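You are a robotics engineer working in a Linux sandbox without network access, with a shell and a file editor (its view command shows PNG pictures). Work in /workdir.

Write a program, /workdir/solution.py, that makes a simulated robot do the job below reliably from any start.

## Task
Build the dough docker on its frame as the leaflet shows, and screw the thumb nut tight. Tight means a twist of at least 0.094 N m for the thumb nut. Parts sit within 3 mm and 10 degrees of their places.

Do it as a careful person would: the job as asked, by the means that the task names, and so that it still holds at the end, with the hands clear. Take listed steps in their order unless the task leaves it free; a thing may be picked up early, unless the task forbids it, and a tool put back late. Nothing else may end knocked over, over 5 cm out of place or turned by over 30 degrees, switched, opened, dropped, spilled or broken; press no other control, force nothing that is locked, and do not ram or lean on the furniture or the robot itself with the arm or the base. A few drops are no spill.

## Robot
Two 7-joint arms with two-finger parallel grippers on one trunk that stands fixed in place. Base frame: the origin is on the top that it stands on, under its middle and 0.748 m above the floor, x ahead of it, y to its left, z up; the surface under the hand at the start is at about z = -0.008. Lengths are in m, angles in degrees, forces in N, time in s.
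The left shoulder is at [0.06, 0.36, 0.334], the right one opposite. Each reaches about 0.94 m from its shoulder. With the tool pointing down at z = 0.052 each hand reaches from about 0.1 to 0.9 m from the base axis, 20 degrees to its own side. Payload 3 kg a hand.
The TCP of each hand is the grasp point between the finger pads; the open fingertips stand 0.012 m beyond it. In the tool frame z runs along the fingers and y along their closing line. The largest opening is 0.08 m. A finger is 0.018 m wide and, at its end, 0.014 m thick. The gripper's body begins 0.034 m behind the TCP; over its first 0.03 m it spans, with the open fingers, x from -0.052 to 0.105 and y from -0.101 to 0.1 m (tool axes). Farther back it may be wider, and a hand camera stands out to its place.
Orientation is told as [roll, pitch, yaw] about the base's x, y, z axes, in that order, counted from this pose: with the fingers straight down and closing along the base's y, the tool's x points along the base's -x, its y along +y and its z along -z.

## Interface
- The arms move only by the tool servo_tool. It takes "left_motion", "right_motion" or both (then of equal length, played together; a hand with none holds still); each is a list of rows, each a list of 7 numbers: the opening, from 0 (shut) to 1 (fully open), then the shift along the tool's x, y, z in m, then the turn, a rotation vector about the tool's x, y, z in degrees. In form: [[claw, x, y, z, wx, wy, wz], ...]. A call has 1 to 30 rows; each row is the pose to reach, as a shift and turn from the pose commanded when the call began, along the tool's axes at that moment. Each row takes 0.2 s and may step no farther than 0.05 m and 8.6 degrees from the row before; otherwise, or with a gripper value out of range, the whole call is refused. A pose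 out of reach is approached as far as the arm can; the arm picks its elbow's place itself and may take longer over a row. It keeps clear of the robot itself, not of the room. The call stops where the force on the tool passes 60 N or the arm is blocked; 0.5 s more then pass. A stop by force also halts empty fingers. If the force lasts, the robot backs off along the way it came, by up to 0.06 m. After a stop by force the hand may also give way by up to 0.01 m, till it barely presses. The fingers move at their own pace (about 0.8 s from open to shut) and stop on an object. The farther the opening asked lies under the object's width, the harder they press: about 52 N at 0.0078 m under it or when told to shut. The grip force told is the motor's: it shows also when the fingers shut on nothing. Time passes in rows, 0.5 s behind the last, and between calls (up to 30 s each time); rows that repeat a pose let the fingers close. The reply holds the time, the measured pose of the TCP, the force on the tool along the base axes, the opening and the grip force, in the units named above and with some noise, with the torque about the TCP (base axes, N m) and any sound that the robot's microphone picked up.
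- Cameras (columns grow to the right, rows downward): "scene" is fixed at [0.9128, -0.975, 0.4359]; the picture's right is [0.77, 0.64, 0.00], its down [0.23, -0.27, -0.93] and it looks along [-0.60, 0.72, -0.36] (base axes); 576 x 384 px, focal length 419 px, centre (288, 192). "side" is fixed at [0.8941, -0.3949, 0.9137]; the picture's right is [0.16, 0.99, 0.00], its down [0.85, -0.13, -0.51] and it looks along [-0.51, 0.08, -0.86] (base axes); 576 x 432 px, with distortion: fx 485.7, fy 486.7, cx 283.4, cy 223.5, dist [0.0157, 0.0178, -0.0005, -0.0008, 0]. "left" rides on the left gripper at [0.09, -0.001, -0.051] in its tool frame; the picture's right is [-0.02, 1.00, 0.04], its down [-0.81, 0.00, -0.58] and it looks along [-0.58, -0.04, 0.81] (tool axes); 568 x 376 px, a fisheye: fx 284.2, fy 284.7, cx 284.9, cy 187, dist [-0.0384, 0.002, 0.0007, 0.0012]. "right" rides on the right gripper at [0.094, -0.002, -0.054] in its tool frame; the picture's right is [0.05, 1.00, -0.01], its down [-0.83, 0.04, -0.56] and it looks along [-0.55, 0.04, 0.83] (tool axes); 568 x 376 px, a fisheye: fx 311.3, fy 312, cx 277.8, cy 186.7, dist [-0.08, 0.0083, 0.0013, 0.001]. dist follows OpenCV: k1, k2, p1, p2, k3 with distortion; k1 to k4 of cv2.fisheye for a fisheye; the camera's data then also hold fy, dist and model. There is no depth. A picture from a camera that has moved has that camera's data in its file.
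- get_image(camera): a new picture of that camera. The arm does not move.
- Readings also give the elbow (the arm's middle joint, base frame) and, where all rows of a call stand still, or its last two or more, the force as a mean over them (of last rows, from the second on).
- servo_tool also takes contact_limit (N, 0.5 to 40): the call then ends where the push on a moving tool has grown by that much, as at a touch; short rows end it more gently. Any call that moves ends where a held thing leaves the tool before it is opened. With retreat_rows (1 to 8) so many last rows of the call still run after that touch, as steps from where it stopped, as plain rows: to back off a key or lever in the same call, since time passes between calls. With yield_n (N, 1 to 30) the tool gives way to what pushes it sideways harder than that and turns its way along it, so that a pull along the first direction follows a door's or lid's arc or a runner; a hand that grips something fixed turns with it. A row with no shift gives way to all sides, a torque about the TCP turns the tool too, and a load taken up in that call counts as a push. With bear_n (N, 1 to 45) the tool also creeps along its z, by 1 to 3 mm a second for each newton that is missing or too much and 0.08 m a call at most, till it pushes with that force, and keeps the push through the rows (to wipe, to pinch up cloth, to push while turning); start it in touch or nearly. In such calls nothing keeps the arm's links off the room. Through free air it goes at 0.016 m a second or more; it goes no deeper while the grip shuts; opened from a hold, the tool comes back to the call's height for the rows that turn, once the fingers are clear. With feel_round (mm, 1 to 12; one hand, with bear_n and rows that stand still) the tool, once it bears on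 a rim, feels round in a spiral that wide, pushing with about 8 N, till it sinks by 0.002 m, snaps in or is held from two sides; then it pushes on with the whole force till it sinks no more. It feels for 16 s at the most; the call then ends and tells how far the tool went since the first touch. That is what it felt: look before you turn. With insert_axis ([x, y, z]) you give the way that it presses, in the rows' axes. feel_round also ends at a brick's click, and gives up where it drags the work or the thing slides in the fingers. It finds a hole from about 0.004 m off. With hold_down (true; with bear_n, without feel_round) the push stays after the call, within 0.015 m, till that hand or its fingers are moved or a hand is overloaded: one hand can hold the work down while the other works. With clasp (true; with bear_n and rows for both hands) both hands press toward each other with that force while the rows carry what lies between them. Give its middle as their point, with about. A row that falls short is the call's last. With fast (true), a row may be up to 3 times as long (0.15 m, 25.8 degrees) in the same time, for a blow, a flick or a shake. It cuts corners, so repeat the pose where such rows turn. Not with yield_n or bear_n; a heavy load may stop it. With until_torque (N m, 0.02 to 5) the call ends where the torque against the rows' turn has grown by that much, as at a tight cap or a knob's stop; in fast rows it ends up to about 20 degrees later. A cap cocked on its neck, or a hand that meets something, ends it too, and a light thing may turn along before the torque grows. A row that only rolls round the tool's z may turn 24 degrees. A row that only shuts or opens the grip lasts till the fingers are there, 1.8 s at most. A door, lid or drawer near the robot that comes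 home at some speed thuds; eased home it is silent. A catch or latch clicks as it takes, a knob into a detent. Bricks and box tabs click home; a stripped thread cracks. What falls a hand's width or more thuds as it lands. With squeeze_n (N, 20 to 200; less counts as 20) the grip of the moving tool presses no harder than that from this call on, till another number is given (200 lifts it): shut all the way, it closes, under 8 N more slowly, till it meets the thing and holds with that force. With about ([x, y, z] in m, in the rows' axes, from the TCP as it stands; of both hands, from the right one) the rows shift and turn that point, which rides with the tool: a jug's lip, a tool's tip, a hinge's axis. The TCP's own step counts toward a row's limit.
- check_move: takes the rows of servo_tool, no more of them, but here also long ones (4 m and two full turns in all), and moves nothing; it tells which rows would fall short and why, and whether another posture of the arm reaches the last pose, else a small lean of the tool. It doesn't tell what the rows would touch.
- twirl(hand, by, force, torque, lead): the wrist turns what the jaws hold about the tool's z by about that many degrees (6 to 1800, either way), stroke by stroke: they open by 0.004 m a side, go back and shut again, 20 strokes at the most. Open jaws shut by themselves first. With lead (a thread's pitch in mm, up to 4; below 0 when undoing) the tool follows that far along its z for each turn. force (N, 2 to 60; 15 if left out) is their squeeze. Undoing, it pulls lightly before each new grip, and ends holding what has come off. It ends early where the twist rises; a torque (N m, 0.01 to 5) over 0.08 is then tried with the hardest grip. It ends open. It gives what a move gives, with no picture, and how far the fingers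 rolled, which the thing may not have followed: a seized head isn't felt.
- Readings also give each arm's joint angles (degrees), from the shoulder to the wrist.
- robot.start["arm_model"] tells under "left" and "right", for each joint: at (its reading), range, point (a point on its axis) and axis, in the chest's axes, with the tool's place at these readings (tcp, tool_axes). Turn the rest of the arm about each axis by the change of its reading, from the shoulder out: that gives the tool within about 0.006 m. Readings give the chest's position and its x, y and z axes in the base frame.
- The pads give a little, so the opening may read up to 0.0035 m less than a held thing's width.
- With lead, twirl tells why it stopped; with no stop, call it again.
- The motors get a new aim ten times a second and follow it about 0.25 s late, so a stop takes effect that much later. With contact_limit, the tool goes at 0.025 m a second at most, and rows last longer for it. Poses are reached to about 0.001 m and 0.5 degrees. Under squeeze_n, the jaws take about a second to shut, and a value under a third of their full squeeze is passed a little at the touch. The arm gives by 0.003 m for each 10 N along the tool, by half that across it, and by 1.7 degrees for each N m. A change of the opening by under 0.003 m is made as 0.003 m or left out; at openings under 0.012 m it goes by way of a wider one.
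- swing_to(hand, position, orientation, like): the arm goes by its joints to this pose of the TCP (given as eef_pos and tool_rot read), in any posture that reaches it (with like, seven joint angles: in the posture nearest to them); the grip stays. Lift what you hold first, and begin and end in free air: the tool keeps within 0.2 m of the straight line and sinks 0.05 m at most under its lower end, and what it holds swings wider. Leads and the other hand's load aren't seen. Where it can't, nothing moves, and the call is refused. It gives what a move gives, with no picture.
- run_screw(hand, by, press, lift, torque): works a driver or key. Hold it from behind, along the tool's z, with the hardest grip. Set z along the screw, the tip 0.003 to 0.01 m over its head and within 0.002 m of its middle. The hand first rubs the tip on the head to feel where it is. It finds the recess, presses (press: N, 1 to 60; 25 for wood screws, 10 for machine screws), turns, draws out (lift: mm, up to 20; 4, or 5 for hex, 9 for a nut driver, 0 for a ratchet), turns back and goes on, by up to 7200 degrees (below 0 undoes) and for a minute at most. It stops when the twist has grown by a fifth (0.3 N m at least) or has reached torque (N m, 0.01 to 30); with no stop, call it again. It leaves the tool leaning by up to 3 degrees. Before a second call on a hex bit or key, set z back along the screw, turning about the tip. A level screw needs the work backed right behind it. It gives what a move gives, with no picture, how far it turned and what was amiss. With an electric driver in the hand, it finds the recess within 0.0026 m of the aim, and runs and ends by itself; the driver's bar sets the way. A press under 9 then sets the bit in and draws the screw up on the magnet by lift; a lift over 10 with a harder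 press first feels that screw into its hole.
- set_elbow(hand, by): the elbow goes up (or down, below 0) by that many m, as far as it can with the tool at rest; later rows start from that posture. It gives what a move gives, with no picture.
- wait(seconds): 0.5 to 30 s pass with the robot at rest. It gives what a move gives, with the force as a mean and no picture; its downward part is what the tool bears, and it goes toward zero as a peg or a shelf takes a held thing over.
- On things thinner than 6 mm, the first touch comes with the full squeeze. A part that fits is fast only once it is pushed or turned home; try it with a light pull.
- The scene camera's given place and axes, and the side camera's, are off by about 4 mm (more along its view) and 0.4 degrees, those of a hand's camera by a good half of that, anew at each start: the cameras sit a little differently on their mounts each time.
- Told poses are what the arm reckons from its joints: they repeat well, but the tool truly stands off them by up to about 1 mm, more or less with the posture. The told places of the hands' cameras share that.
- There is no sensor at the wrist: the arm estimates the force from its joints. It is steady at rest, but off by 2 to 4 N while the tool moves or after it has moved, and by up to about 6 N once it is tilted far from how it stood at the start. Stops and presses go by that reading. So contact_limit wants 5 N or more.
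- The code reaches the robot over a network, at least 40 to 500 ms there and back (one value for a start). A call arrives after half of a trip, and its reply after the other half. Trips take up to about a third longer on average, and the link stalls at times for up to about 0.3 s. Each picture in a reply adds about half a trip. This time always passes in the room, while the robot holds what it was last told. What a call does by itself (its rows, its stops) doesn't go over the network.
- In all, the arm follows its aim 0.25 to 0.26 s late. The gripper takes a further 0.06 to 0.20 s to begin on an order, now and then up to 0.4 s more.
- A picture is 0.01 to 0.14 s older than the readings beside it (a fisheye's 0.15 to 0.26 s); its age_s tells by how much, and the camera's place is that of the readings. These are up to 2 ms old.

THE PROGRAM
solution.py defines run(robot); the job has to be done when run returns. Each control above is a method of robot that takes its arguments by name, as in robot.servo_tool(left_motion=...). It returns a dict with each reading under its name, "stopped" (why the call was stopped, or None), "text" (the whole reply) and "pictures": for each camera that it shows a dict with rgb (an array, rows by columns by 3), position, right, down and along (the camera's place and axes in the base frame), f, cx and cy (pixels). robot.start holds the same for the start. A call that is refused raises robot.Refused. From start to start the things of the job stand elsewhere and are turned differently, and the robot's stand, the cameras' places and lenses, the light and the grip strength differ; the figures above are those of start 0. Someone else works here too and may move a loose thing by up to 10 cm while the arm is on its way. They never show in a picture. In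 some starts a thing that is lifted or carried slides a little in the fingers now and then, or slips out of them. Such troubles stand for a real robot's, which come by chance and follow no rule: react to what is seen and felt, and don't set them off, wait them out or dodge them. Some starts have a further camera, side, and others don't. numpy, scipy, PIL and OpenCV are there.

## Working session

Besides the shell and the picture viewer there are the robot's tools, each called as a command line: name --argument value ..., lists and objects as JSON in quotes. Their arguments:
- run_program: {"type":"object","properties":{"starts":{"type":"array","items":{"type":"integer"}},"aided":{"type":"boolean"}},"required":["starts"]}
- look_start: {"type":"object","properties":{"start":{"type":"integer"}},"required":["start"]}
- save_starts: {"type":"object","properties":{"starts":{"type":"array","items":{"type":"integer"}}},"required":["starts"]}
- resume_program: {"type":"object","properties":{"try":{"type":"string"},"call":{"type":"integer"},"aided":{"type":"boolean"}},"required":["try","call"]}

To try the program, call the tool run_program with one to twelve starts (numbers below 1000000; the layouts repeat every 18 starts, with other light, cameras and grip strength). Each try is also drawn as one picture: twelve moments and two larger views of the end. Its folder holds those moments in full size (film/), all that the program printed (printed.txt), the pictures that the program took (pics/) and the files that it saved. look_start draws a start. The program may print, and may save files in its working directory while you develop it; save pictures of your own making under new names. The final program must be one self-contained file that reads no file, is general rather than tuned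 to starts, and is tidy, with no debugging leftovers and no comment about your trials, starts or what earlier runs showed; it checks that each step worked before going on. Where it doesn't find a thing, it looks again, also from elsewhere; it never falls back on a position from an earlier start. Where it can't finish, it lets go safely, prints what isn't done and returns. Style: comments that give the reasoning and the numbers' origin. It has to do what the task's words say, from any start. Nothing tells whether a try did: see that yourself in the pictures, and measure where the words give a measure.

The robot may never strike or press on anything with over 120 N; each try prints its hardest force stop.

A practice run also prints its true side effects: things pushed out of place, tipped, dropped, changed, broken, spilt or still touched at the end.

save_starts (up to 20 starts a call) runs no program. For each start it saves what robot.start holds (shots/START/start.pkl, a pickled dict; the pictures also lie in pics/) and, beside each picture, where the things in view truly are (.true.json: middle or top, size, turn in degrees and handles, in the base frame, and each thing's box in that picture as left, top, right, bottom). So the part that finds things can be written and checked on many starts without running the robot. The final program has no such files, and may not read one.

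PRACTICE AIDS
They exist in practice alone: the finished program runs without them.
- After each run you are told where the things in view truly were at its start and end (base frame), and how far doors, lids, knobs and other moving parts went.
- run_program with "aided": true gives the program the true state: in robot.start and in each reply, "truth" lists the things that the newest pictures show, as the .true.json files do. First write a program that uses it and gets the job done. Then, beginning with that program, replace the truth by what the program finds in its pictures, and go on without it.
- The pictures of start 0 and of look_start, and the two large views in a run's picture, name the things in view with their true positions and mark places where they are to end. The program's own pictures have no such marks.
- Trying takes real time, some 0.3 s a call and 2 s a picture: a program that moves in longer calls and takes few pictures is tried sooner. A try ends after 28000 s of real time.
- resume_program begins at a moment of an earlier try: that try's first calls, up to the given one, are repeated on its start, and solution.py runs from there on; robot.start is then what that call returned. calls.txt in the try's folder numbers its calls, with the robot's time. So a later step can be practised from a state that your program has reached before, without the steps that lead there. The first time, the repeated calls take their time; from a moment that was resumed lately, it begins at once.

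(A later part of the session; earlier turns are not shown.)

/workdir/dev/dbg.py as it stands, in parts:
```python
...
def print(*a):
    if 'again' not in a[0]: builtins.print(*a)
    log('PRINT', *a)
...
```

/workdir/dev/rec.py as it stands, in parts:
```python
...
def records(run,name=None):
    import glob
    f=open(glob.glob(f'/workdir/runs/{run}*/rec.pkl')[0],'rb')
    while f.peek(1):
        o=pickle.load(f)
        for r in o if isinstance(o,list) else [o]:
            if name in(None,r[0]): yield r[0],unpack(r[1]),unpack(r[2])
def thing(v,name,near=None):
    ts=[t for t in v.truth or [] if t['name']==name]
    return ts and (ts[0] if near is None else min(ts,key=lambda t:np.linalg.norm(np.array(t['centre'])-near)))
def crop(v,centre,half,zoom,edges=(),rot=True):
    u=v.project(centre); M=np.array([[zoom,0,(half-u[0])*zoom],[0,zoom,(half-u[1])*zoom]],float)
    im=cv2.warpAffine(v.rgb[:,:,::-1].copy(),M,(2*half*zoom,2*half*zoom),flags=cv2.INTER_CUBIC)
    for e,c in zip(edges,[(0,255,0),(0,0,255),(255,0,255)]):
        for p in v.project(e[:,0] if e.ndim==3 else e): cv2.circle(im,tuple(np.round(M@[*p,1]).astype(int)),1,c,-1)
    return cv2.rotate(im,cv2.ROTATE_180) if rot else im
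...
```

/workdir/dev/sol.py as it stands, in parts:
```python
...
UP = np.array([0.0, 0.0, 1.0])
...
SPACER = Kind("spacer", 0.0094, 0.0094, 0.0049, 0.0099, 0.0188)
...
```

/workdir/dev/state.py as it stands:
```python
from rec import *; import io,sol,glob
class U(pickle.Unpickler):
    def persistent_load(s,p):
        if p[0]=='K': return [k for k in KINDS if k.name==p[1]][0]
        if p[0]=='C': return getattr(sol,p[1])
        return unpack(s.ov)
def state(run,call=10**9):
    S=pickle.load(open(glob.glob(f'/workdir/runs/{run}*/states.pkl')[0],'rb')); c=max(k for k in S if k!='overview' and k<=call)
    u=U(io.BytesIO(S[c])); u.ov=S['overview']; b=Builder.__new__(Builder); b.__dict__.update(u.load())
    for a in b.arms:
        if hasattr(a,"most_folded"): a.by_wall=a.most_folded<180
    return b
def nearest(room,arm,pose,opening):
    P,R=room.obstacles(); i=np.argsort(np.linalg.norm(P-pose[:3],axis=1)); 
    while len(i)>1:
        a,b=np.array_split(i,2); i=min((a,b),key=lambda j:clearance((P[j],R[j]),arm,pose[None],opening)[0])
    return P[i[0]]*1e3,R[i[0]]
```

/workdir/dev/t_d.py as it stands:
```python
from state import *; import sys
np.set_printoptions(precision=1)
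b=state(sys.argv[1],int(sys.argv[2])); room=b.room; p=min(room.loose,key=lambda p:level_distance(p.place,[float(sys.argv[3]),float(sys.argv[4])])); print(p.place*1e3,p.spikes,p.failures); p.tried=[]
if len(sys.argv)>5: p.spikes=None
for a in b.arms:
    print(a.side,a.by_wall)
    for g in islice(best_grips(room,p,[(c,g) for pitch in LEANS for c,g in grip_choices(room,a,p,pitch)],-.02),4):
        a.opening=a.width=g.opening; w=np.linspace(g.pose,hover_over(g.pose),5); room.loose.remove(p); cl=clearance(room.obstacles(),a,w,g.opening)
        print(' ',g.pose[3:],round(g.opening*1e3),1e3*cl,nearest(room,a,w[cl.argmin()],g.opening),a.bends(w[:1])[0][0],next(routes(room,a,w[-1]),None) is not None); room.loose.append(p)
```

```bash
cd /workdir/dev; grep -n "ADD 11" -A14 ../runs/030_start179/log.txt | cut -c1-200; python3 t_d.py 030_start179 999 .194 -.348; grep "reach spiked disc left" ../runs/022_start143/log.txt; cat t_plan5.py truthroom.py
```

```text
154:[434 685] ADD 11 spiked disc
155-[434 685] PRINT Trying again: no hand can get at the spiked disc.
156-[434 685] PRINT Trying again: no hand can get at the spiked disc.
157-[434 685] PRINT Trying again: no hand can get at the spiked disc.
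158-[447 704]   swing
159-[452 710]   swing
160-[462 722]   swing
161-[468 731]   swing BAD [-0.6, 3.3, -7.0, 125.8, 0.7, 51.0, -51.8] [ -7.5   3.3   0.  125.8   0.   50.9 -51. ]
162-[473 737]   swing
163-[479 745]   swing
164-[485 754]   swing
165-[490 761]   swing
166-[492 766]   swing
167-[502 780]   swing
168-[515 795]   swing
[ 194.  -348.    -5.4] None 0
right False
  [ 6.2 43. ] 66 [-2.1  8.2 15.  15.  15. ] (array([  60.1, -360. ,  114.6]), np.float64(0.09)) [ 16.7 169.3  36.9] True
  [ 6.2 43. ] 80 [-2.1  8.2 15.  15.  15. ] (array([  60.1, -360. ,  114.6]), np.float64(0.09)) [ 16.7 169.3  36.9] True
  [ 6.2 43. ] 80 [-2.1  8.2 15.  15.  15. ] (array([  60.1, -360. ,  114.6]), np.float64(0.09)) [ 16.8 169.3  36.9] True
  [-23.8  43. ] 80 [-2.   6.6 15.  15.  15. ] (array([  60.1, -360. ,  114.6]), np.float64(0.09)) [ 17.7 170.3  34.5] True
left True
  [ 6.2 43. ] 66 [-2.1  5.9 10.8 15.  15. ] (array([  60.1, -360. ,  114.6]), np.float64(0.09)) [67.5 66.1 61.1] True
  [ 6.2 43. ] 80 [-2.1  7.3 12.1 15.  15. ] (array([  60.1, -360. ,  114.6]), np.float64(0.09)) [66.  69.  59.8] True
  [ 6.2 43. ] 80 [-2.1  4.7  9.7 15.  15. ] (array([  60.1, -360. ,  114.6]), np.float64(0.09)) [69.1 62.9 62.5] True
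  [-1.3 43. ] 66 [-2.9  2.9  7.9 13.8 15. ] (array([  60.1, -360. ,  114.6]), np.float64(0.09)) [71.8 56.7 72. ] True
[72 148] reach spiked disc left [ 348.8 -105.4    7.7] [-53.6   0. ] aside 0 spare 7.0
[75 152] reach spiked disc left [ 349.1 -105.5    7.7] [-57.9   0. ] aside 0 spare 6.7
[118 224] reach spiked disc left [ 317.9 -257.6    7.8] [-98.6   0. ] aside 0 spare 10.4
[121 227] reach spiked disc left [ 315.5 -260.2    7.8] [-90.   0.] aside 0 spare 15.0
[171 310] reach spiked disc left [462.6 -57.    7.6] [-113.6    0. ] aside 0 spare 15.0
[174 313] reach spiked disc left [461.3 -55.1   7.6] [-105.6    0. ] aside 0 spare 15.0
from t_plan4 import *
def opts(b,p):
    return best_grips(b.room,p,[(c+7*(pitch!=0 or b.axle_yaw(a) is None)+10*(a is not b.arms[0]),g) for a in b.arms for pitch in LEANS for c,g in grip_choices(b.room,a,p,pitch)])
def tryout(b,p,homes):
    room=b.room
    for a,h in zip(b.arms,homes): a.pose=h
    i=-1
    for i,g in enumerate(islice(opts(b,p),25)):
        a=g.arm; a.opening=a.width=g.opening
        w=next(routes(room,a,hover_over(g.pose),p),None)
        if w is None: continue
        sp=clearance(room.obstacles(p),a,np.linspace(g.pose,hover_over(g.pose),5),g.opening).min()
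        a.pose=hover_over(g.pose); a.opening=0; a.width=p.kind.gripped
        w2=next(routes(room,a,pose_at(room.frame.tip+.06*UP,a.easy_yaw(room.frame.tip)) if a is b.arms[0] else pose_at(at_height(a.shoulder+[.4,0,0],.3),a.unwound),p),None)
        return dict(arm=b.arms.index(a),pitch=int(g.pose[4]),aside=round((g.opening-opening_for(p.kind))*500),spare=round(sp*1e3),i=i,exit=w2 is not None)
    return dict(none=i+1)
if __name__=='__main__':
  for s in range(int(sys.argv[1]),18,2):
    b=setup(s); t0=time.time()
    for a in b.arms: b.park(a)
    homes=[a.pose for a in b.arms]; out=[]
    for p in b.room.loose:
        r=tryout(b,p,homes)
        if 'none' in r or r['arm'] or r['aside'] or r['spare']<5 or r['i'] or not r['exit']: out.append(p.kind.name[-4:]+' '+' '.join('%s%s'%(k[:2],v) for k,v in r.items()))
    print(s,out,'%.0fs'%(time.time()-t0),flush=True)
def room_from_truth(th):
    fr=[t for t in th if t['name']=='docker frame'][0]; lf=[t for t in th if t['name']=='leaflet'][0]
    z=lf['foot_top_z'][0]; k=fr['size'][0]/.2105
    room=Room([np.array([.06,y,.334]) for y in(.36,-.36)]); room.table_z=z; room.frame=Frame(at_height(np.array(fr['centre'])-heading(fr['yaw'])*.0958*k,z),fr['yaw'],k)
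    fc=lf['yaw']-90; foot=at_height(np.array(lf['centre'])+heading(fc)*lf['size'][1]/2,z)
    room.leaflet=(foot,fc,lf['size'][0]); wf=round(fc/45)*45
    room.wall=(at_height(np.array(lf['centre'])-.14*heading(wf),z),wf)
    room.loose=[Part(K,at_height(t['centre'],z),t['yaw'] if K is DISC else None) for t in th for K in KINDS if K.name==t['name']]
    return room
```

```bash
cd /workdir/runs; for f in 0{18,22,25,30}_start*/log.txt; do awk -v f=${f%/log.txt} '/ reach /{r=$0; split($2,a,"]"); t0=a[1]} /left the tool/{split($2,b,"]"); s=$0; sub(/.*servo_tool \{[^}]*\} /,"",s); sub(/ F .*/,"",s); q=r; sub(/.*reach /,"",q); sub(/aside.*/,"",q); print f, "t",b[1],"dt",b[1]-t0, s, q}' $f; done | cut -c1-150; echo; for f in 0{18,22,25,30}_start*/log.txt; do n=$(grep -c "has slid" $f); m=$(grep -c "left the tool" $f); [ $((n+m)) -gt 0 ] && echo -n "${f%/log.txt}:$n/$m "; done; ls -d 0{18,22,25,30}_start* | wc -l
```

```text
022_start126 t 750 dt 19 [ 403.7 -238.8  226.2] spiked disc right [ 587.9 -560.9    5.3] [43.  0.] 
025_start131 t 687 dt 15 [300.9 202.6 226.5] spiked disc right [186.1 169.8   5. ] [96.5  0. ] 
025_start134 t 460 dt 12 [228.9  72.1 231.9] spiked disc left [183.8 178.6  13.3] [-55.  22.] 
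025_start134 t 678 dt 20 [250.8 -51.8  58.1] spacer left [ 26.6 166.6  13.6] [-21.4  43. ] 
025_start134 t 709 dt 12 [139.8  39.8  69.7] spacer left [121.6  31.3  13.1] [-156.4  -19. ] 
030_start134 t 791 dt 20 [400.5 167.6 207.6] spiked disc left [764.5 302.6  11. ] [-67.5   0. ] 
030_start164 t 203 dt 12 [ 297.5 -112.8  231.9] spiked disc right [ 273.5 -190.2   12.4] [39.3 15. ] 
030_start164 t 279 dt 10 [306.9 -78.6  69.8] spacer right [306.4 -78.8  10.5] [109.1   0. ] 
030_start164 t 506 dt 13 [ 404.9 -437.2  232.1] spacer right [ 336.4 -437.4   12.4] [49.1 15. ] 
030_start165 t 297 dt 19 [464.4 220.5 229.7] spiked disc left [606.7 280.4   8.5] [-137.4    0. ] 
030_start165 t 740 dt 34 [460.9  92.1 230.3] spiked disc left [431.5 425.8   8.5] [-125.3    0. ] 
030_start175 t 811 dt 10 [224.5  13.3  73.1] spiked disc right [224.7  13.5  12.9] [62.2  0. ] 

018_start110:1/0 018_start112:2/0 022_start126:5/1 022_start146:1/0 022_start147:2/0 025_start131:1/1 025_start134:0/3 030_start134:1/1 030_start164:2/3 030_start165:2/2 030_start172:1/0 030_start175:3/1 48
```

```bash
cd /workdir/dev; cat src/10_geometry.py src/45_outlines.py src/50_measure.py
```

```text
import heapq
import time
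from contextlib import suppress
from dataclasses import dataclass, field
from functools import cache, partial
from itertools import islice

import cv2
import numpy as np
from scipy import ndimage
from scipy.spatial.distance import cdist
from scipy.spatial.transform import Rotation

UP = np.array([0.0, 0.0, 1.0])
TOOL_DOWN = np.diag([-1.0, 1.0, -1.0])      # the tool's axes at roll = pitch = yaw = 0


class GiveUp(Exception):
    """The job cannot be finished; the text says why."""


class Retry(Exception):
    """A step did not work and is to be tried afresh; the text says what was amiss."""


# ---------------------------------------------------------------------------
# Geometry
# ---------------------------------------------------------------------------

def wrap(angle, period=360.0):
    """The angle, brought as near to zero as whole periods allow."""
    return (angle + period / 2) % period - period / 2


def heading(angle):
    """Level unit vector(s) at this angle from the base's x."""
    a = np.radians(angle)
    return np.stack([np.cos(a), np.sin(a), np.zeros_like(a)], -1)


def bearing(v):
    return np.degrees(np.arctan2(v[..., 1], v[..., 0]))


def level_distance(a, b):
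    return np.linalg.norm(np.asarray(a)[..., :2] - np.asarray(b)[..., :2], axis=-1)


def unit(v):
    return v / np.maximum(np.linalg.norm(v, axis=-1, keepdims=True), 1e-9)


def at_height(p, z):
    return np.array([p[0], p[1], z])


def tool_axes(yaw, pitch=0.0, roll=0.0):
    """The tool's axes as columns. A pitch above zero raises the hand's camera side."""
    angles = np.stack(np.broadcast_arrays(roll, pitch, yaw), -1)
    return Rotation.from_euler("xyz", angles, degrees=True).as_matrix() @ TOOL_DOWN


def slope(axes):
    """How far the last of these axes leans from the upright."""
    return np.degrees(np.arccos(min(axes[2, 2], 1.0)))


def turn_by(rotvec):
    return Rotation.from_rotvec(rotvec, degrees=True).as_matrix()


def lattice(*axes):
    """Every combination of the given values, one to a row."""
    return np.stack(np.meshgrid(*axes, indexing="ij"), -1).reshape(-1, len(axes)).astype(float)


def span(half, step):
    """Evenly spaced values from -half to half."""
    return np.linspace(-half, half, 2 * int(round(half / step)) + 1)


def filled(low, high, step):
    """Points all through a box, at most this far apart."""
    return lattice(*[np.linspace(a, b, int(np.ceil((b - a) / step)) + 1) for a, b in zip(low, high)])


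def placed(points, origin, yaw):
    """Points given in a thing's own level axes, in the base frame."""
    return origin + points @ turn_by(yaw * UP).T


# ---------------------------------------------------------------------------
# Outlines of the kit's pieces, each in its own axes, for a camera at `eye`
# ---------------------------------------------------------------------------

def rod_edges(eye, a, b, radius, count):
    """The two sides of a round rod."""
    a, b = np.asarray(a, float), np.asarray(b, float)
    aside = np.cross(unit(b - a), eye - a)
    nearer = min(radius / max(np.linalg.norm(aside), 1e-9), 1.0)
    front = nearer * np.cross(unit(aside), unit(b - a))
    offsets = [radius * (front + side * np.sqrt(1 - nearer ** 2) * unit(aside)) for side in (-1, 1)]
    return np.concatenate([segment(a + offset, b + offset, count) for offset in offsets])


def drum_edges(eye, radius, bottom, top):
    """What stands out of an upright cylinder: the top's far side, the foot's near side, two flanks."""
    near = bearing(eye)
    half = np.degrees(np.arccos(min(radius / np.hypot(*eye[:2]), 1.0)))
    return np.concatenate([arc(top * UP, radius, near + half + 10, near + 350 - half, 28),
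                           arc(bottom * UP, radius, near - half, near + half, 28),
                           rod_edges(eye, (bottom + 0.001) * UP, (top - 0.001) * UP, radius, 5)])


def part_edges(kind, eye):
    near = bearing(eye)
    if kind is NUT:     # its head up to the chamfer, and the narrower boss if that shows under it
        boss = arc(0 * UP, 0.0093, near - 40, near + 40, 12 * (unit(eye)[2] < 0.66))
        return np.concatenate([drum_edges(eye, kind.face, 0.0069, 0.0193), boss])
    edges = [arc(kind.height * UP, kind.bore, near - 75, near + 75, 12)]
    if kind is not DISC:
        return np.concatenate(edges + [drum_edges(eye, kind.face, 0.0, kind.height)])
    edges.append(arc(kind.height * UP, kind.face, 0, 350, 36))
    middle = kind.height / 2 * UP
    for out in heading(near - wrap(near, 30) + span(120, 30)):      # the hub hides the other spikes
        across = unit(np.cross(out, eye - middle))
        edges += [segment(middle + 0.0185 * out + side * 0.0022 * across,
                          middle + 0.025 * out + side * 0.0013 * across, 4) for side in (-1, 1)]
        point = middle + kind.radius * out
        edges.append(segment(point - 0.0003 * across, point + 0.0003 * across, 2))
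    return np.concatenate(edges)


def tip_edges(eye, length):
    """So much of the axle as is bare, from its chamfered top down. The grey thread shows
    well; the shaft under it mirrors the wood."""
    near = bearing(eye)
    edges = [arc(0 * UP, 0.0031, near + 115, near + 245, 20),
             rod_edges(eye, -0.0012 * UP, -min(length, THREAD_LENGTH) * UP, AXLE_RADIUS, 14)]
    if length > THREAD_LENGTH + 0.004:
        edges += [arc(-THREAD_LENGTH * UP, AXLE_RADIUS, near - 65, near + 65, 12),
                  rod_edges(eye, -THREAD_LENGTH * UP, -length * UP, AXLE_RADIUS, 12)]
    return np.concatenate(edges)


def frame_edges(eye):
    """The stand's plate and rim, the handle and the axle."""
    near = np.sign(eye[1])
    plate, rim = near * STAND_HALF_WIDTH, near * RIM_HALF_WIDTH
    return np.concatenate([
        segment([STAND_FROM, plate, 0], [STAND_TO, plate, 0], 40),
        segment([STAND_FROM, -plate, STAND_HEIGHT], [0.045, -plate, STAND_HEIGHT], 20),
        segment([STAND_FROM, -plate, STAND_HEIGHT], [STAND_FROM, plate, STAND_HEIGHT], 20),
        segment([STAND_TO, rim, STAND_HEIGHT], [STAND_TO, plate, STAND_HEIGHT], 6),
        segment([STAND_TO, -rim, RIM_HEIGHT], [STAND_TO, rim, RIM_HEIGHT], 14),
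        rod_edges(eye, [0.12, 0, HANDLE_HEIGHT], [0.185, 0, HANDLE_HEIGHT], HANDLE_RADIUS, 15),
        AXLE_TOP * UP + tip_edges(eye - AXLE_TOP * UP, 0.13)])


@dataclass
class Fit:
    place: np.ndarray
    axes: np.ndarray
    scale: float
    share: float        # of its outline that was found


def trials(x=(0,), y=(0,), z=(0,), pitch=(0,), yaw=(0,), scale=(0,)):
    """Changes of a shape's place (m), turn (degrees) and size to be tried, along its own axes."""
    return lattice(x, y, z, [0], pitch, yaw, scale)


def fit_shape(views, edges_for, place, axes, scale, changes, shift, turn=(0, 0, 0), size=0.0, **options):
    """Lay a shape on the pictures: take the best of the changes, then refine it.
    shift, turn and size tell how far from there it may truly be."""
    edges = {view: edges_for((view.position - place) @ axes / scale) for view in views}

    def model(x, view):
        turned = edges[view] @ turn_by(-x[..., 3:6])[..., None, :, :]
        return place + (x[..., None, None, :3] + (scale + x[..., None, None, 6:]) * turned) @ axes.T

    scores = [sum(edge_score(view, model(batch, view)) for view in views)
              for batch in np.array_split(changes, 1 + len(changes) // 500)]
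    spread = np.maximum([*shift, *turn, size], 1e-6)
    x, share = fit_edges(views, model, changes[np.hstack(scores).argmax()], spread, **options)
    return Fit(place + axes @ x[:3], axes @ turn_by(x[3:6]), scale + x[6], share)


# ---------------------------------------------------------------------------
# Measuring things from near by
# ---------------------------------------------------------------------------

def measure_frame(views, frame):
    """The frame's outline, which also gives the table's height and the kit's size."""
    def shaft(eye):
        return rod_edges(eye, 0.045 * UP, 0.155 * UP, AXLE_RADIUS, 40)

    axes = turn_by(frame.yaw * UP)
    axle = fit_shape(views, shaft, frame.foot, axes, 1.0, trials(span(0.012, 0.0005), span(0.012, 0.0005)),
                     shift=(0.001, 0.001, 0))
    return fit_shape(views, frame_edges, axle.place, axes, 1.0,
                     trials(z=span(0.012, 0.001), yaw=span(4, 0.5), scale=span(0.08, 0.005)),
                     shift=(0.001, 0.001, 0.002), turn=(0, 0, 1), size=0.01)


def measure_part(view, part, scale):
    """A part on the table. The first of the fit's axes points along a spike."""
    turns = span(13.5, 3) if part.kind is DISC else (0,)
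    return fit_shape([view], partial(part_edges, part.kind), part.place, np.eye(3), scale,
                     trials(span(0.011, 0.0008), span(0.011, 0.0008), yaw=turns),
                     shift=(0.002, 0.002, 0), turn=(0, 0, 3 * (part.kind is DISC)), size=0.02)


def measure_tip(views, frame, bare):
    """The axle's tip. The frame has about a degree of play in its stand, so the tip wanders."""
    return fit_shape(views, partial(tip_edges, length=min(bare - 0.002, 0.04)), frame.tip, np.eye(3), frame.scale,
                     trials(span(0.005, 0.0004), span(0.005, 0.0004), span(0.003, 0.001)),
                     shift=(0.001, 0.001, 0.001), turn=(0.5, 0.5, 0))


def measure_held(view, kind, foot, scale):
    """A part in the upright hand, whose foot is expected at this place in the tool frame."""
    axes = view.tool @ TOOL_DOWN

    def edges(eye):     # a disc is held between its spikes
        between = turn_by(15 * UP)
        return part_edges(kind, eye @ between) @ between.T

    return fit_shape([view], edges, view.tcp + view.tool @ foot, axes, scale,
                     trials(x=span(0.012, 0.0003)),
                     shift=(0.002, 0.0005, 0.0002), turn=(1, 2, 2), size=0.01)


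def measure_nut(views, frame):
    """The nut, anywhere on the thread."""
    return fit_shape(views, partial(part_edges, NUT), frame.tip - 0.007 * UP, np.eye(3), frame.scale,
                     trials(span(0.009, 0.0006), span(0.009, 0.0006), span(0.009, 0.00075)),
                     shift=(0.001, 0.001, 0.001), turn=(1, 1, 0))


def measure_stacked(views, kind, frame, foot_z):
    """A part on the axle, with its foot at this height or, if it has stuck on the way, higher.
    The frame may have slid a little toward its handle."""
    share = (foot_z - frame.foot[2]) / (frame.tip[2] - frame.foot[2])
    place = frame.foot + share * (frame.tip - frame.foot)
    changes = trials(x=0.002 + span(0.003, 0.001), z=np.arange(-0.005, frame.tip[2] - foot_z, 0.001),
                     yaw=span(13.5, 3) if kind is DISC else (0,))
    return fit_shape(views, partial(part_edges, kind), place, turn_by(frame.yaw * UP), frame.scale, changes,
                     shift=(0.0006, 0.0006, 0.003), turn=(0, 0, 3 * (kind is DISC)))
```

```bash
cd /workdir/dev; cat src/20_views.py src/40_find.py; grep "reach spiked disc right \[ 19\|reach spiked disc right \[ 20" ../runs/022_start143/log.txt
```

```text
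# ---------------------------------------------------------------------------
# Pictures, and fitting outlines to them
# ---------------------------------------------------------------------------

def sample(image, uv):
    """The image at these pixels, interpolated; zero outside."""
    flat = np.asarray(uv, np.float32).reshape(-1, 2)
    count = len(flat)
    # cv2.remap takes maps of under 32767 entries a side, so fold the list.
    folded = np.zeros((-(-count // 1024) * 1024, 2), np.float32)
    folded[:count] = flat
    out = cv2.remap(image, folded.reshape(-1, 1024, 2), None, cv2.INTER_LINEAR)
    return out.reshape(len(folded), -1)[:count].reshape(np.shape(uv)[:-1] + image.shape[2:])


class View:
    """A picture with its camera's place and lens."""

    def __init__(self, picture, tcp=None, tool=None):
        self.position = np.array(picture["position"], float)
        self.axes = np.array([picture[k] for k in ("right", "down", "along")], float)
        self.focal = np.array([picture["f"], picture.get("fy", picture["f"])], float)
        self.centre = np.array([picture["cx"], picture["cy"]], float)
        self.dist = picture.get("dist")
        self.fisheye = picture.get("model") == "fisheye"
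        self.rgb, self.materials = np.asarray(picture["rgb"]), None
        rgb = self.rgb.astype(np.float32)
        # For edges, hue counts more than brightness, which glints and shadows change as well.
        grey = rgb.mean(-1, keepdims=True)
        mixed = (0.5 * grey + 1.5 * (rgb - grey)) / max(float(np.median(rgb)), 20.0)
        self.smooth = cv2.GaussianBlur(mixed, (0, 0), 0.6)
        self.valid = np.zeros(rgb.shape[:2], np.float32)
        self.valid[2:-2, 2:-2] = 1.0
        if self.fisheye:        # the corners lie outside the lens's circle
            rows, columns = np.indices(rgb.shape[:2])
            radius = np.hypot(columns - self.centre[0], rows - self.centre[1])
            self.valid[radius > 0.485 * rgb.shape[1]] = 0.0
        self.tcp, self.tool = tcp, tool     # the hand's pose, for a hand's camera

    def project(self, points):
        x, y, z = np.moveaxis((np.asarray(points) - self.position) @ self.axes.T, -1, 0)
        k = self.dist
        if self.fisheye:
            r = np.maximum(np.hypot(x, y), 1e-9)
            t = np.minimum(np.arctan2(r, z), 1.5)
            t2 = t * t
            gain = t * (1 + t2 * (k[0] + t2 * (k[1] + t2 * (k[2] + t2 * k[3])))) / r
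            a, b = x * gain, y * gain
        else:
            z = np.maximum(z, 1e-6)
            a, b = np.clip(x / z, -1.2, 1.2), np.clip(y / z, -1.2, 1.2)
            if k is not None:
                r2 = a * a + b * b
                gain = 1 + r2 * (k[0] + r2 * (k[1] + r2 * k[4]))
                a, b = (a * gain + 2 * k[2] * a * b + k[3] * (r2 + 2 * a * a),
                        b * gain + 2 * k[3] * a * b + k[2] * (r2 + 2 * b * b))
        return np.stack([a, b], -1) * self.focal + self.centre

    def read(self, image, points):
        """The image at these places in the room, and whether each is in sight."""
        pieces = np.array_split(points, 1 + points.size // 60000)       # to spare memory
        uv = np.concatenate([self.project(piece).astype(np.float32) for piece in pieces])
        return sample(image, uv), sample(self.valid, uv) > 0.99

    def hide(self, corners):
        """Mark as out of sight what a convex body with these corners covers."""
        hull = cv2.convexHull(np.round(self.project(corners)).astype(np.int32))
        cv2.fillConvexPoly(self.valid, hull, 0.0)

    def hide_balls(self, centres, radii):
        """The same for balls."""
        rays = centres - self.position
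        distances = np.linalg.norm(rays, axis=1)
        ahead = rays @ self.axes[2] > 0.2 * distances
        sizes = self.focal[0] * np.arcsin(np.minimum(radii / distances, 0.8))
        for (u, v), size in zip(self.project(centres[ahead]), sizes[ahead]):
            cv2.circle(self.valid, (round(u), round(v)), round(size), 0.0, -1)

    def outline(self, edges):
        """Pixels and unit normals of edges, given as pairs of points."""
        uv = self.project(edges)
        along = unit(uv[..., 1, :] - uv[..., 0, :])
        return uv[..., 0, :], along[..., ::-1] * [1.0, -1.0]

    def contrast(self, uv, normal):
        """How much the colour changes across an edge at these pixels."""
        step = sample(self.smooth, uv + 0.8 * normal) - sample(self.smooth, uv - 0.8 * normal)
        return np.linalg.norm(step, axis=-1) * (sample(self.valid, uv) > 0.99)


def segment(a, b, count):
    """A straight edge as pairs: a point on it, and one a little farther along it."""
    a, b = np.asarray(a, float), np.asarray(b, float)
    t = np.linspace(0, 1, count)[:, None] + [0.0, 0.01]
    return a + t[..., None] * (b - a)


def arc(centre, radius, first, last, count):
    """A level arc as such pairs."""
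    return centre + radius * heading(np.linspace(first, last, count)[:, None] + [0.0, 0.5])


def edge_score(view, edges):
    """0 to 1: how well outlines (one to a row of the first axes) lie on edges in the picture."""
    strength = view.contrast(*view.outline(edges))
    return np.mean(strength / (strength + 0.15), -1)


def fit_edges(views, model, guess, spread, reaches=(3.0, 2.0, 1.5, 1.5)):
    """Refine a model's parameters till its outline lies on the pictures' edges.

    model(parameters, view) gives the edges; spread is how far each parameter is
    expected to lie from the guess. Each round looks so many pixels to either side
    of the outline for the strongest change of colour, then takes a least-squares
    step in which points that disagree with the rest count for little.
    Gives the parameters and how much was found of what is in sight of the outline.
    """
    guess, spread = np.asarray(guess, float), np.asarray(spread, float)
    x = guess.copy()
    for reach in reaches:
        steps = span(reach, 0.125)
        slopes, offsets, strengths, in_sight = [], [], [], 0
        for view in views:
            uv, normal = view.outline(model(x, view))
            in_sight += sample(view.valid, uv).sum()
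            profile = view.contrast(uv[:, None] + steps[:, None] * normal[:, None], normal[:, None])
            best = ndimage.gaussian_filter1d(profile, 2.0, axis=1, mode="nearest").argmax(1)
            inside = (best > 0) & (best < len(steps) - 1)
            offsets.append(steps[best])
            strengths.append(profile.max(1) * inside)
            nudged = [view.project(model(x + 0.02 * d, view)[:, 0]) for d in np.diag(spread)]
            slopes.append(np.sum((np.array(nudged) - uv) * normal, -1).T / 0.02)
        slope, offset, strength = np.vstack(slopes), np.hstack(offsets), np.hstack(strengths)
        trust = strength ** 2 / (strength ** 2 + 0.08 ** 2)     # 0.08: about twice the grain
        step = np.zeros(len(x))
        for tolerance in (reach, reach / 2, 0.5, 0.5):
            weight = 4.0 * trust / (1 + ((offset - slope @ step) / tolerance) ** 2) ** 2
            step = np.linalg.solve(slope.T * weight @ slope + np.eye(len(x)),
                                   slope.T @ (weight * offset) - (x - guess) / spread)
        x += step * spread
    return x, float(trust @ (np.abs(offset - slope @ step) < 0.75) / max(in_sight, len(trust) / 2))


# ---------------------------------------------------------------------------
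# The kit, and finding it by its colours
# ---------------------------------------------------------------------------

@dataclass(frozen=True)
class Kind:
    """A kind of part. Sizes are those of a kit of middling size, measured in close
    pictures; a kit is larger or smaller as a whole, by Frame.scale."""
    name: str
    radius: float       # over everything
    face: float         # radius of the round top face
    bore: float         # radius of the bore's mouth
    height: float
    gripped: float      # its width between the pads


BUSH = Kind("end bush", 0.0109, 0.0109, 0.0051, 0.0078, 0.0216)
DISC = Kind("spiked disc", 0.0262, 0.0170, 0.0051, 0.0109, 0.0497)
SPACER = Kind("spacer", 0.0094, 0.0094, 0.0049, 0.0099, 0.0188)
NUT = Kind("thumb nut", 0.0148, 0.0140, 0.0, 0.0214, 0.0285)
KINDS = (BUSH, DISC, SPACER, NUT)

# The leaflet's steps 2 to 9, from the collar up; step 10 is the nut.
STACK = [BUSH] + [DISC, SPACER] * 5 + [DISC, BUSH]

# The frame in its stand: heights over the table, lengths from the axle toward the handle.
AXLE_RADIUS, AXLE_TOP, THREAD_LENGTH, COLLAR_TOP = 0.0039, 0.176, 0.0122, 0.0338
HANDLE_HEIGHT, HANDLE_FROM, HANDLE_TO, HANDLE_RADIUS = 0.092, 0.088, 0.201, 0.0126
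STAND_FROM, STAND_TO, STAND_HALF_WIDTH, STAND_HEIGHT = -0.029, 0.211, 0.0312, 0.010
RIM_FROM, RIM_HALF_WIDTH, RIM_HEIGHT = -0.018, 0.0196, 0.0224

# The leaflet's card, in shares of its width: how far its top edge lies behind and over its foot.
LEAFLET_DEPTH, LEAFLET_HEIGHT = 0.365, 0.632


@dataclass(eq=False)
class Part:
    kind: Kind
    place: np.ndarray           # the middle of its foot
    spikes: float = None        # the bearing of a disc's spike, once seen from near by
    sure: bool = False          # whether its outline has been seen, and not only its colour
    laid: bool = False          # whether a hand set it down here, to be taken anew
    failures: int = 0           # how often a hand set out for it in vain
    tried: list = field(default_factory=list)       # the grips that failed


@dataclass
class Frame:
    foot: np.ndarray            # on the table, under the axle
    yaw: float                  # from the axle toward the handle
    scale: float = 1.0
    tip: np.ndarray = None      # the top of the axle, once seen from near by


def ramp(value, zero, one):
    return np.clip((value - zero) / (one - zero), 0.0, 1.0).astype(np.float32)


def colour_maps(view, table_z):
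    """For each pixel, how much it looks like each material (0 to 255).

    Colours are taken against the wooden top, the commonest warm colour in the picture. In
    logarithms, exposure and colour cast drop out; 10 grey levels more keep dark things' grain small.
    """
    log = np.log(view.rgb + np.float32(10))
    colours, seen = view.read(log, lattice(span(0.45, 0.01) + 0.35, span(0.7, 0.01), [table_z]))
    colours = colours[seen]
    warmth = colours[:, 0] - colours[:, 2]
    wood = np.median(colours[np.abs(warmth - np.percentile(warmth, 90)) < 0.16], 0)
    red, green, blue = np.moveaxis(cv2.GaussianBlur(log, (0, 0), 0.6) - wood, -1, 0)
    light = (red + green + blue) / 3
    cool = ramp(blue - red, 0.12, 0.22)
    bluish = ramp(blue - red, 0.55, 0.8)
    reddish = ramp(red - green, 0.25, 0.45) * ramp(green - blue, 0.4, 0.25)
    brassy = ramp(green - blue, 0.1, 0.3)
    maps = {"wood": (1 - cool) * (1 - reddish) * (1 - brassy) * ramp(light, -1.0, -0.7),
            "red": reddish,
            BUSH: brassy,
            DISC: cool * (1 - bluish) * ramp(light, -0.25, 0.0),
            SPACER: bluish,
            NUT: ramp(light, -0.4, -0.65) * ramp(blue - red, 0.05, 0.15) * (1 - bluish)}
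    return {material: np.uint8(255 * likeness) for material, likeness in maps.items()}


def material_at(view, material, places, table_z):
    """How much these places look like a material (0 to 1), and whether each is in sight."""
    if view.materials is None:
        view.materials = colour_maps(view, table_z)
    likeness, seen = view.read(view.materials[material], places)
    return likeness * seen / np.float32(255), seen.astype(np.float32)


class Plan:
    """A level grid over the table, onto which pictures are laid."""

    def __init__(self, low, high, cell):
        self.cell = cell
        x, y = np.arange(low[0], high[0], cell), np.arange(low[1], high[1], cell)
        self.points = lattice(x, y, [0.0]).reshape(len(x), len(y), 3)

    def lay(self, view, material, table_z, height):
        """A material's map, for things at this height, and where the view has sight."""
        return material_at(view, material, self.points + (table_z + height) * UP, table_z)

    def mean(self, views, material, table_z, height):
        layers = [self.lay(view, material, table_z, height) for view in views]
        return sum(value for value, _ in layers) / (sum(seen for _, seen in layers) + 0.3)

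    def over(self, layer, inside, reach):
        """The mean of a layer over a shape, with that shape's origin at every cell in turn."""
        steps = np.arange(-int(reach / self.cell) - 1, int(reach / self.cell) + 2) * self.cell
        kernel = inside(*np.meshgrid(steps, steps, indexing="ij")).astype(np.float32)
        return cv2.filter2D(layer, -1, kernel / kernel.sum(), borderType=cv2.BORDER_CONSTANT)

    def over_ring(self, layer, inner, outer):
        return self.over(layer, lambda x, y: (np.hypot(x, y) >= inner) & (np.hypot(x, y) <= outer), outer)

    def over_strip(self, layer, yaw, along, across):
        c, s, _ = heading(yaw)

        def within(value, limits):
            return ramp(np.minimum(value - limits[0], limits[1] - value), -self.cell / 2, self.cell / 2)

        return self.over(layer, lambda x, y: within(c * x + s * y, along) * within(c * y - s * x, across),
                         np.hypot(np.abs(along).max(), np.abs(across).max()))

    def best(self, score_at, choices):
        """The highest score over all cells and choices, with its place and its choice."""
        found = []
        for choice in choices:
            score = score_at(*choice)
            cell = np.unravel_index(score.argmax(), score.shape)
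            found.append((float(score[cell]), self.points[cell], choice))
        return max(found, key=lambda entry: entry[0])


BENCH_LOW, BENCH_HIGH = (-0.15, -0.9), (1.05, 0.9)      # all that the hands can reach


def find_frame(views, table_z):
    """The frame: a red handle over one end of a long grey stand."""
    def search(plan, choices):
        red = plan.mean(views, "red", table_z, HANDLE_HEIGHT)
        solid = 1 - plan.mean(views, "wood", table_z, 0.006)

        def score(yaw, k):
            def standing_out(layer, first, last, half):
                inner = plan.over_strip(layer, yaw, (first, last), (-half, half))
                wider = plan.over_strip(layer, yaw, (first - 0.012, last + 0.012), (-half - 0.012, half + 0.012))
                return 0.3 * inner + inner - wider

            return (2 * standing_out(red, HANDLE_FROM * k, HANDLE_TO * k, HANDLE_RADIUS * k)
                    * standing_out(solid, STAND_FROM * k, STAND_TO * k, STAND_HALF_WIDTH * k))

        return plan.best(score, choices)

    _, place, (yaw, _) = search(Plan(BENCH_LOW, BENCH_HIGH, 0.006), lattice(np.arange(0, 360, 5), [1.0]))
    score, place, (yaw, scale) = search(Plan(place - 0.27, place + 0.27, 0.002),
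                                        lattice(yaw + span(5, 1), 1 + span(0.06, 0.03)))
    if score < 0.15:
        raise Retry("the frame was not seen")
    return Frame(at_height(place, table_z), yaw, scale)


def find_leaflet(views, table_z):
    """The leaflet's foot: the wood ends along a line some 0.4 m long, and goes on past both
    its ends. Gives the line's middle, the way the leaflet faces and its width."""
    def search(plan, choices):
        wood = plan.mean(views, "wood", table_z, 0.0)
        depth = 3 * plan.cell

        def score(facing, half):
            def behind(*across):
                return plan.over_strip(wood, facing, (-depth, 0.0), across)

            step = plan.over_strip(wood, facing, (0.0, depth), (-half, half)) - behind(-half, half)
            left = behind(half, half + 0.05) - behind(half - 0.05, half)
            right = behind(-half - 0.05, -half) - behind(-half, 0.05 - half)
            return step * (np.maximum(left, 0) * np.maximum(right, 0)) ** 0.25

        return plan.best(score, choices)

    _, place, (facing, _) = search(Plan(BENCH_LOW, BENCH_HIGH, 0.01), lattice(np.arange(0, 360, 5), [0.2, 0.22]))
    score, place, (facing, half) = search(Plan(place - 0.32, place + 0.32, 0.003),
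                                          lattice(facing + span(5, 1), 0.21 + span(0.03, 0.006)))
    if score < 0.2:
        raise Retry("the leaflet was not seen")
    return at_height(place, table_z), facing, 2 * half


def find_wall(views, table_z, leaflet):
    """The wall behind the leaflet: a point at its foot and the way it faces.

    Its steel skirting mirrors the wood, so the edge to look for is the skirting's top.
    """
    foot, facing, width = leaflet
    options = lattice(facing + span(20, 1), np.arange(0.42 * width, 0.42 * width + 0.2, 0.005))
    sideways = np.concatenate([np.arange(0.25, 0.7, 0.015), -np.arange(0.25, 0.7, 0.015)])
    out, along = heading(options[:, :1]), heading(options[:, :1] + 90)
    line = foot + 0.05 * UP - options[:, 1:, None] * out + sideways[:, None] * along
    score = np.zeros(len(options))
    for view in views:
        before, seen = material_at(view, "wood", line + 0.02 * out - 0.02 * UP, table_z)
        behind, also = material_at(view, "wood", line + 0.02 * UP, table_z)
        score += np.sum((before - behind) * seen * also, 1)
    facing, depth = options[score.argmax()]
    return foot - depth * heading(facing), facing


def find_parts(views, table_z, scale, low=BENCH_LOW, high=BENCH_HIGH):
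    """Loose parts: patches of a kind's colour and size with wood round them."""
    plan = Plan(low, high, 0.002)
    found = []
    for kind in KINDS:
        height, face, radius = 0.8 * kind.height * scale, kind.face * scale, kind.radius * scale
        total = weights = 0.0
        for view in views:
            colour, seen = plan.lay(view, kind, table_z, height)
            wood, _ = plan.lay(view, "wood", table_z, height)
            around = (radius + 0.004, radius + 0.012)
            score = plan.over_ring(colour, kind.bore, face) - 0.8 * plan.over_ring(colour, *around)
            # A view counts by how many pixels it spends on the spot, and not at all
            # where it only grazes the spot or sees no wood near it.
            ray = view.position - plan.points - table_z * UP
            steepness = unit(ray)[..., 2]
            pixels = np.pi * (face * view.focal[0]) ** 2 * steepness / np.sum(ray ** 2, -1)
            weight = (ramp(pixels, 5, 120) * ramp(steepness, 0.33, 0.45)
                      * ramp(plan.over_ring(wood, *around), 0.35, 0.65)
                      * ramp(plan.over_ring(seen, 0, face), 0.7, 1.0))
            total, weights = total + weight * score, weights + weight
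        score = total / (weights + 0.1) * (plan.over_ring(np.ones_like(seen), *around) > 0.99)
        for cell in np.argwhere((score > 0.4) & (score == ndimage.maximum_filter(score, 9))):
            found.append((score[tuple(cell)], Part(kind, plan.points[tuple(cell)] + table_z * UP)))
    parts = []
    for _, part in sorted(found, key=lambda entry: -entry[0]):
        if all(level_distance(part.place, other.place) > 0.8 * (part.kind.radius + other.kind.radius)
               for other in parts):
            parts.append(part)
    return parts


def wood_share(views, table_z, places, radius):
    """How much bare wood shows within this radius of each place; what is out of sight is not wood."""
    spots = np.vstack([share * radius * heading(np.arange(0, 360, 30)) for share in (0.6, 1.0)])
    wood = sight = 0.0
    for view in views:
        likeness, seen = material_at(view, "wood", places[..., None, :] + spots, table_z)
        wood, sight = wood + likeness, sight + seen
    return np.mean(wood / np.maximum(sight, 1), -1)


[451 734] reach spiked disc right [ 198.7 -343.    11.7] [-23.6  43. ] aside 7 spare 2.6
[878 1229] reach spiked disc right [ 199.  -353.3   11.7] [26.4 43. ] aside 7 spare -0.1
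```

```bash
cd /workdir/dev; grep -n -B4 "did not get through" ../runs/030_start164/log.txt | cut -c1-230; grep "part .*spacer" ../runs/030_start164/log.txt | tail -7 | cut -c1-120; cat > t_edge0.py <<'E'
from rec import *
R=[(a,r) for n,a,r in records('030_start164','measure_part') if a[1].kind is SPACER][-6:]
ims=[crop(a[0],r.place+.008*UP,50,3) for a,r in R]
cv2.imwrite('../view/a.png',np.vstack([np.hstack(ims[:3]),np.hstack(ims[3:])]))
print(thing(R[-1][0][0],'spacer',R[-1][1].place))
E
python3 t_edge0.py
```

```text
223-[734 1056]   swing
224-[736 1060]   swing
225-[745 1074]   ELBOW right 0.256 [37.0, -67.4, -30.6, 106.2, -38.0, 130.9, 12.0]
226-[745 1074]   SHORT False [-3.5 -1.8 -4.9] [37.0, -67.4, -30.6, 106.2, -38.0, 130.9, 12.0]
227:[745 1074] PRINT Trying again: the right hand did not get through.
[498 740] part [ 438.2 -458.5   -3. ] k 0.941 share 0.27 spacer true-fit [-5.2  0.5 -3. ] tilt 90
[501 742] part [ 438.7 -456.9   -2.9] k 0.991 share 0.25 spacer true-fit [-5.7 -1.1 -3.1] tilt 90
[751 1083] part [ 434.6 -458.6   -3. ] k 0.972 share 0.30 spacer true-fit [-1.6  0.6 -3. ] tilt 90
[754 1086] part [ 436.  -459.3   -3. ] k 0.951 share 0.39 spacer true-fit [-3.   1.3 -3. ] tilt 90
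[763 1099] part [ 435.5 -460.9   -2.9] k 0.991 share 0.25 spacer true-fit [-2.5  2.9 -3.1] tilt 90
[768 1106] part [ 444.6 -451.7   -3. ] k 0.967 share 0.28 spacer true-fit [-11.6  -6.3  -3. ] tilt 90
[773 1114] part [ 434.9 -461.2   -3. ] k 0.961 share 0.26 spacer true-fit [-1.9  3.2 -3. ] tilt 90
{'name': 'spacer', 'centre': [0.433, -0.458, 0.006], 'size': [0.019, 0.018, 0.01], 'yaw': -135.0, 'tilt': 90, 'foot_top_z': [-0.006, 0.018]}
```

View /workdir/view/a.png

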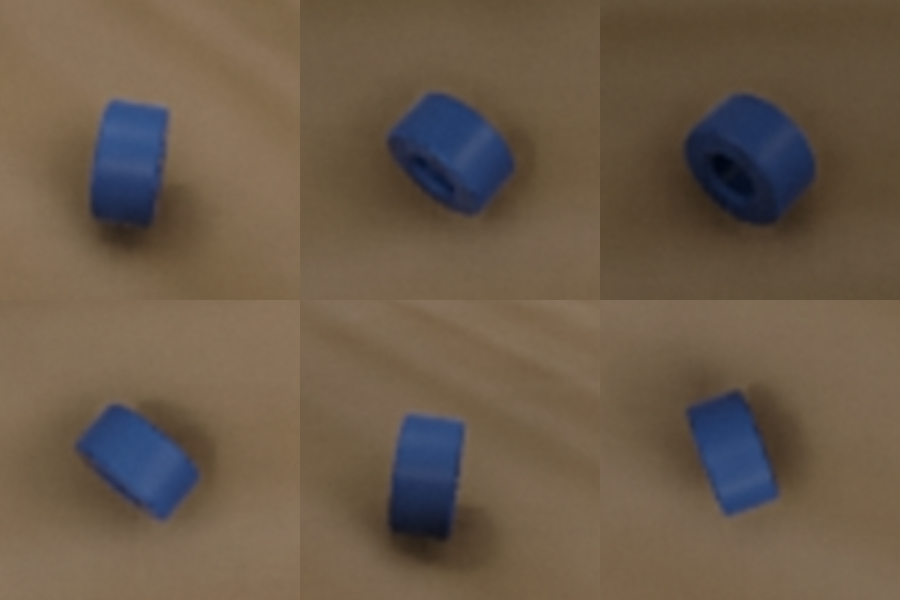

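```bash
cd /workdir/dev; cat t_el2.py; python3 t_el2.py 030 2>&1 | tail -14; grep -h "ELBOW" ../runs/030_start{160,165,175}/log.txt | awk '$5>0.12' | cut -c1-90 | head -30; cat ed.py; cat src/47_eye.py | head -60
```

```text
from fk import *; import re,glob; exec(open('truthroom.py').read())
out=[]
for f in sorted(glob.glob('../runs/02[25]_*/log.txt')):
    s=int(f.split('start')[1].split('/')[0]); L=s%18; room=room_from_truth(load(L if L!=1 else 19)[1]); w=[]
    for c,side,e,q in re.findall(r'\[(\d+) \d+\] +ELBOW (\w+) (\S+) (\[.*\])',open(f).read()):
        P,A=fk(side,eval(q)); w.append((round(float((P[3]-room.wall[0])@heading(room.wall[1])),3),int(c),side,eval(q)[:4]))
    out.append((min(w),s,L,[round(float((h-room.wall[0])@heading(room.wall[1])),2) for h in room.shoulders]))
for o in sorted(out)[:12]: print(o)
((0.033, 473, 'left', [97.5, -66.4, -36.9, 174.1]), 138, 12, [0.27, 0.78])
((0.145, 793, 'left', [92.6, -39.2, -24.2, 137.1]), 138, 12, [0.27, 0.78])
((0.164, 645, 'right', [86.1, -37.2, -21.4, 135.6]), 131, 5, [0.78, 0.27])
((0.254, 11, 'left', [58.6, -37.5, -28.3, 138.1]), 136, 10, [0.32, 0.83])
((0.254, 11, 'left', [58.6, -37.5, -28.2, 138.1]), 136, 10, [0.32, 0.83])
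((0.353, 279, 'left', [32.0, -29.8, 27.2, 128.9]), 132, 6, [0.29, 0.8])
((0.508, 650, 'left', [24.5, -90.3, 49.3, 173.8]), 143, 17, [0.34, 0.85])
((0.582, 62, 'left', [24.0, 29.5, -42.5, 149.3]), 151, 7, [0.79, 0.8])
((0.596, 247, 'right', [-13.8, 19.7, -24.0, 162.1]), 139, 13, [0.76, 0.76])
((0.609, 131, 'right', [29.4, 28.3, -24.0, 143.0]), 159, 15, [0.3, 0.81])
((0.62, 51, 'left', [31.3, 20.9, -32.9, 160.3]), 151, 7, [0.79, 0.8])
((0.674, 1277, 'right', [-60.3, -41.6, 37.1, 125.3]), 160, 16, [0.26, 0.76])
[581 1035]   ELBOW right 0.127 [-5.5, -32.7, 46.6, 162.9, 32.8, 45.8, 113.9]
[593 1117]   ELBOW right 0.134 [-7.8, -33.8, 48.6, 162.6, 34.7, 47.1, 112.6]
[626 1225]   ELBOW right 0.13 [-17.3, -43.1, -21.2, 109.7, -15.5, 110.7, -23.8]
[10 18]   ELBOW left 0.141 [25.6, -45.6, -28.1, 137.2, -19.7, 85.2, -64.6]
[34 72]   ELBOW left 0.142 [-10.0, -53.3, 27.3, 157.9, 22.7, 73.6, -99.1]
[180 365]   ELBOW left 0.123 [66.7, 25.0, -31.4, 154.4, 96.4, 17.2, -134.9]
[181 367]   ELBOW left 0.123 [66.6, 25.0, -31.4, 154.5, 95.9, 17.3, -134.4]
[185 374]   ELBOW left 0.121 [55.6, 24.4, -35.8, 152.5, 81.4, 20.0, -134.7]
[186 377]   ELBOW left 0.128 [54.3, 26.9, -34.0, 151.0, 85.2, 20.4, -137.6]
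[187 379]   ELBOW left 0.128 [54.6, 27.0, -33.9, 151.0, 85.0, 19.9, -137.1]
[196 399]   ELBOW left 0.2 [129.8, 39.7, -96.7, 136.3, 47.6, 59.9, -37.4]
[21 33]   ELBOW right 0.188 [23.1, -56.0, -27.0, 134.1, -22.1, 98.1, -57.1]
[449 742]   ELBOW right 0.14 [13.2, -39.7, -41.0, 161.3, -22.3, 67.6, 29.9]
[631 1086]   ELBOW right 0.146 [-19.4, -44.2, 41.2, 168.2, 35.0, 53.4, 114.1]
[644 1173]   ELBOW right 0.156 [-20.7, -45.7, 43.2, 168.2, 36.8, 54.9, 113.3]
def sub(f,a,b):
    f='/workdir/dev/'+f; s=open(f).read(); assert s.count(a)==1,(f,s.count(a),a); open(f,'w').write(s.replace(a,b))

def between(f,a,b,new):
    s=open(f).read(); i=s.index(a); j=s.index(b,i) if b else len(s); open(f,'w').write(s[:i]+new+s[j:])
# ---------------------------------------------------------------------------
# The hand's camera
# ---------------------------------------------------------------------------

def pad_edges(_eye):
    """Edges of the two black pads of the open hand (tool frame, measured in its pictures)."""
    one = np.concatenate([
        segment([0.009, 0.0495, -0.0035], [0.009, 0.0495, 0.008], 12),
        segment([0.009, 0.0415, 0.0095], [0.009, 0.0485, 0.0095], 10),
        segment([-0.009, 0.0415, -0.0051], [-0.009, 0.0465, -0.0051], 8),
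        segment([-0.009, 0.0405, -0.0041], [-0.009, 0.0405, -0.0011], 4)])
    return np.concatenate([one, one * [1, -1, 1]])


def camera_offset(shots):
    """How far a hand's camera truly sits from its told place, in the tool frame.

    The told place is some millimetres out, more than a bore's play on the axle.
    The pads stand beside the grasp point, so once they are seen where they are,
    so is everything near the fingers.
    """
    views = []
    for picture, tcp, tool in shots:
        view = View(picture)
        view.position, view.axes = (view.position - tcp) @ tool, view.axes @ tool
        views.append(view)
    pads = fit_shape(views, pad_edges, np.zeros(3), np.eye(3), 1.0,
                     trials(span(0.009, 0.0015), span(0.008, 0.0005), span(0.009, 0.0005)), shift=[0.004] * 3)
    if pads.share < 0.4:
        raise Retry("a hand's camera did not show its fingers")
    return -pads.place


def hand_view(picture, tcp, tool, opening, offset):
    """A hand camera's view from its corrected place, without what the hand covers."""
    view = View(picture, tcp, tool)
    view.position = view.position + tool @ offset
    for y in np.arange(-0.1, 0.1, 0.02):        # the palm, in slices since the lens bends its edge
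        view.hide(tcp + lattice([-0.02, 0.02], [y, y + 0.02], [-0.08, -0.033]) @ tool.T)
    for side in (-1, 1):
        inner = side * opening / 2
        pad = lattice([-0.009, 0.009], inner + side * np.array([-0.0005, 0.016]), [-0.005, 0.011])
        root = lattice([-0.011, 0.011], inner + side * np.array([0.016, 0.03]), [-0.034, -0.022])
        view.hide(tcp + pad @ tool.T)
        view.hide(tcp + np.vstack([root, lattice([-0.009, 0.009], [inner + side * 0.006,
                                                 inner + side * 0.016], [-0.004])]) @ tool.T)
    return view
```

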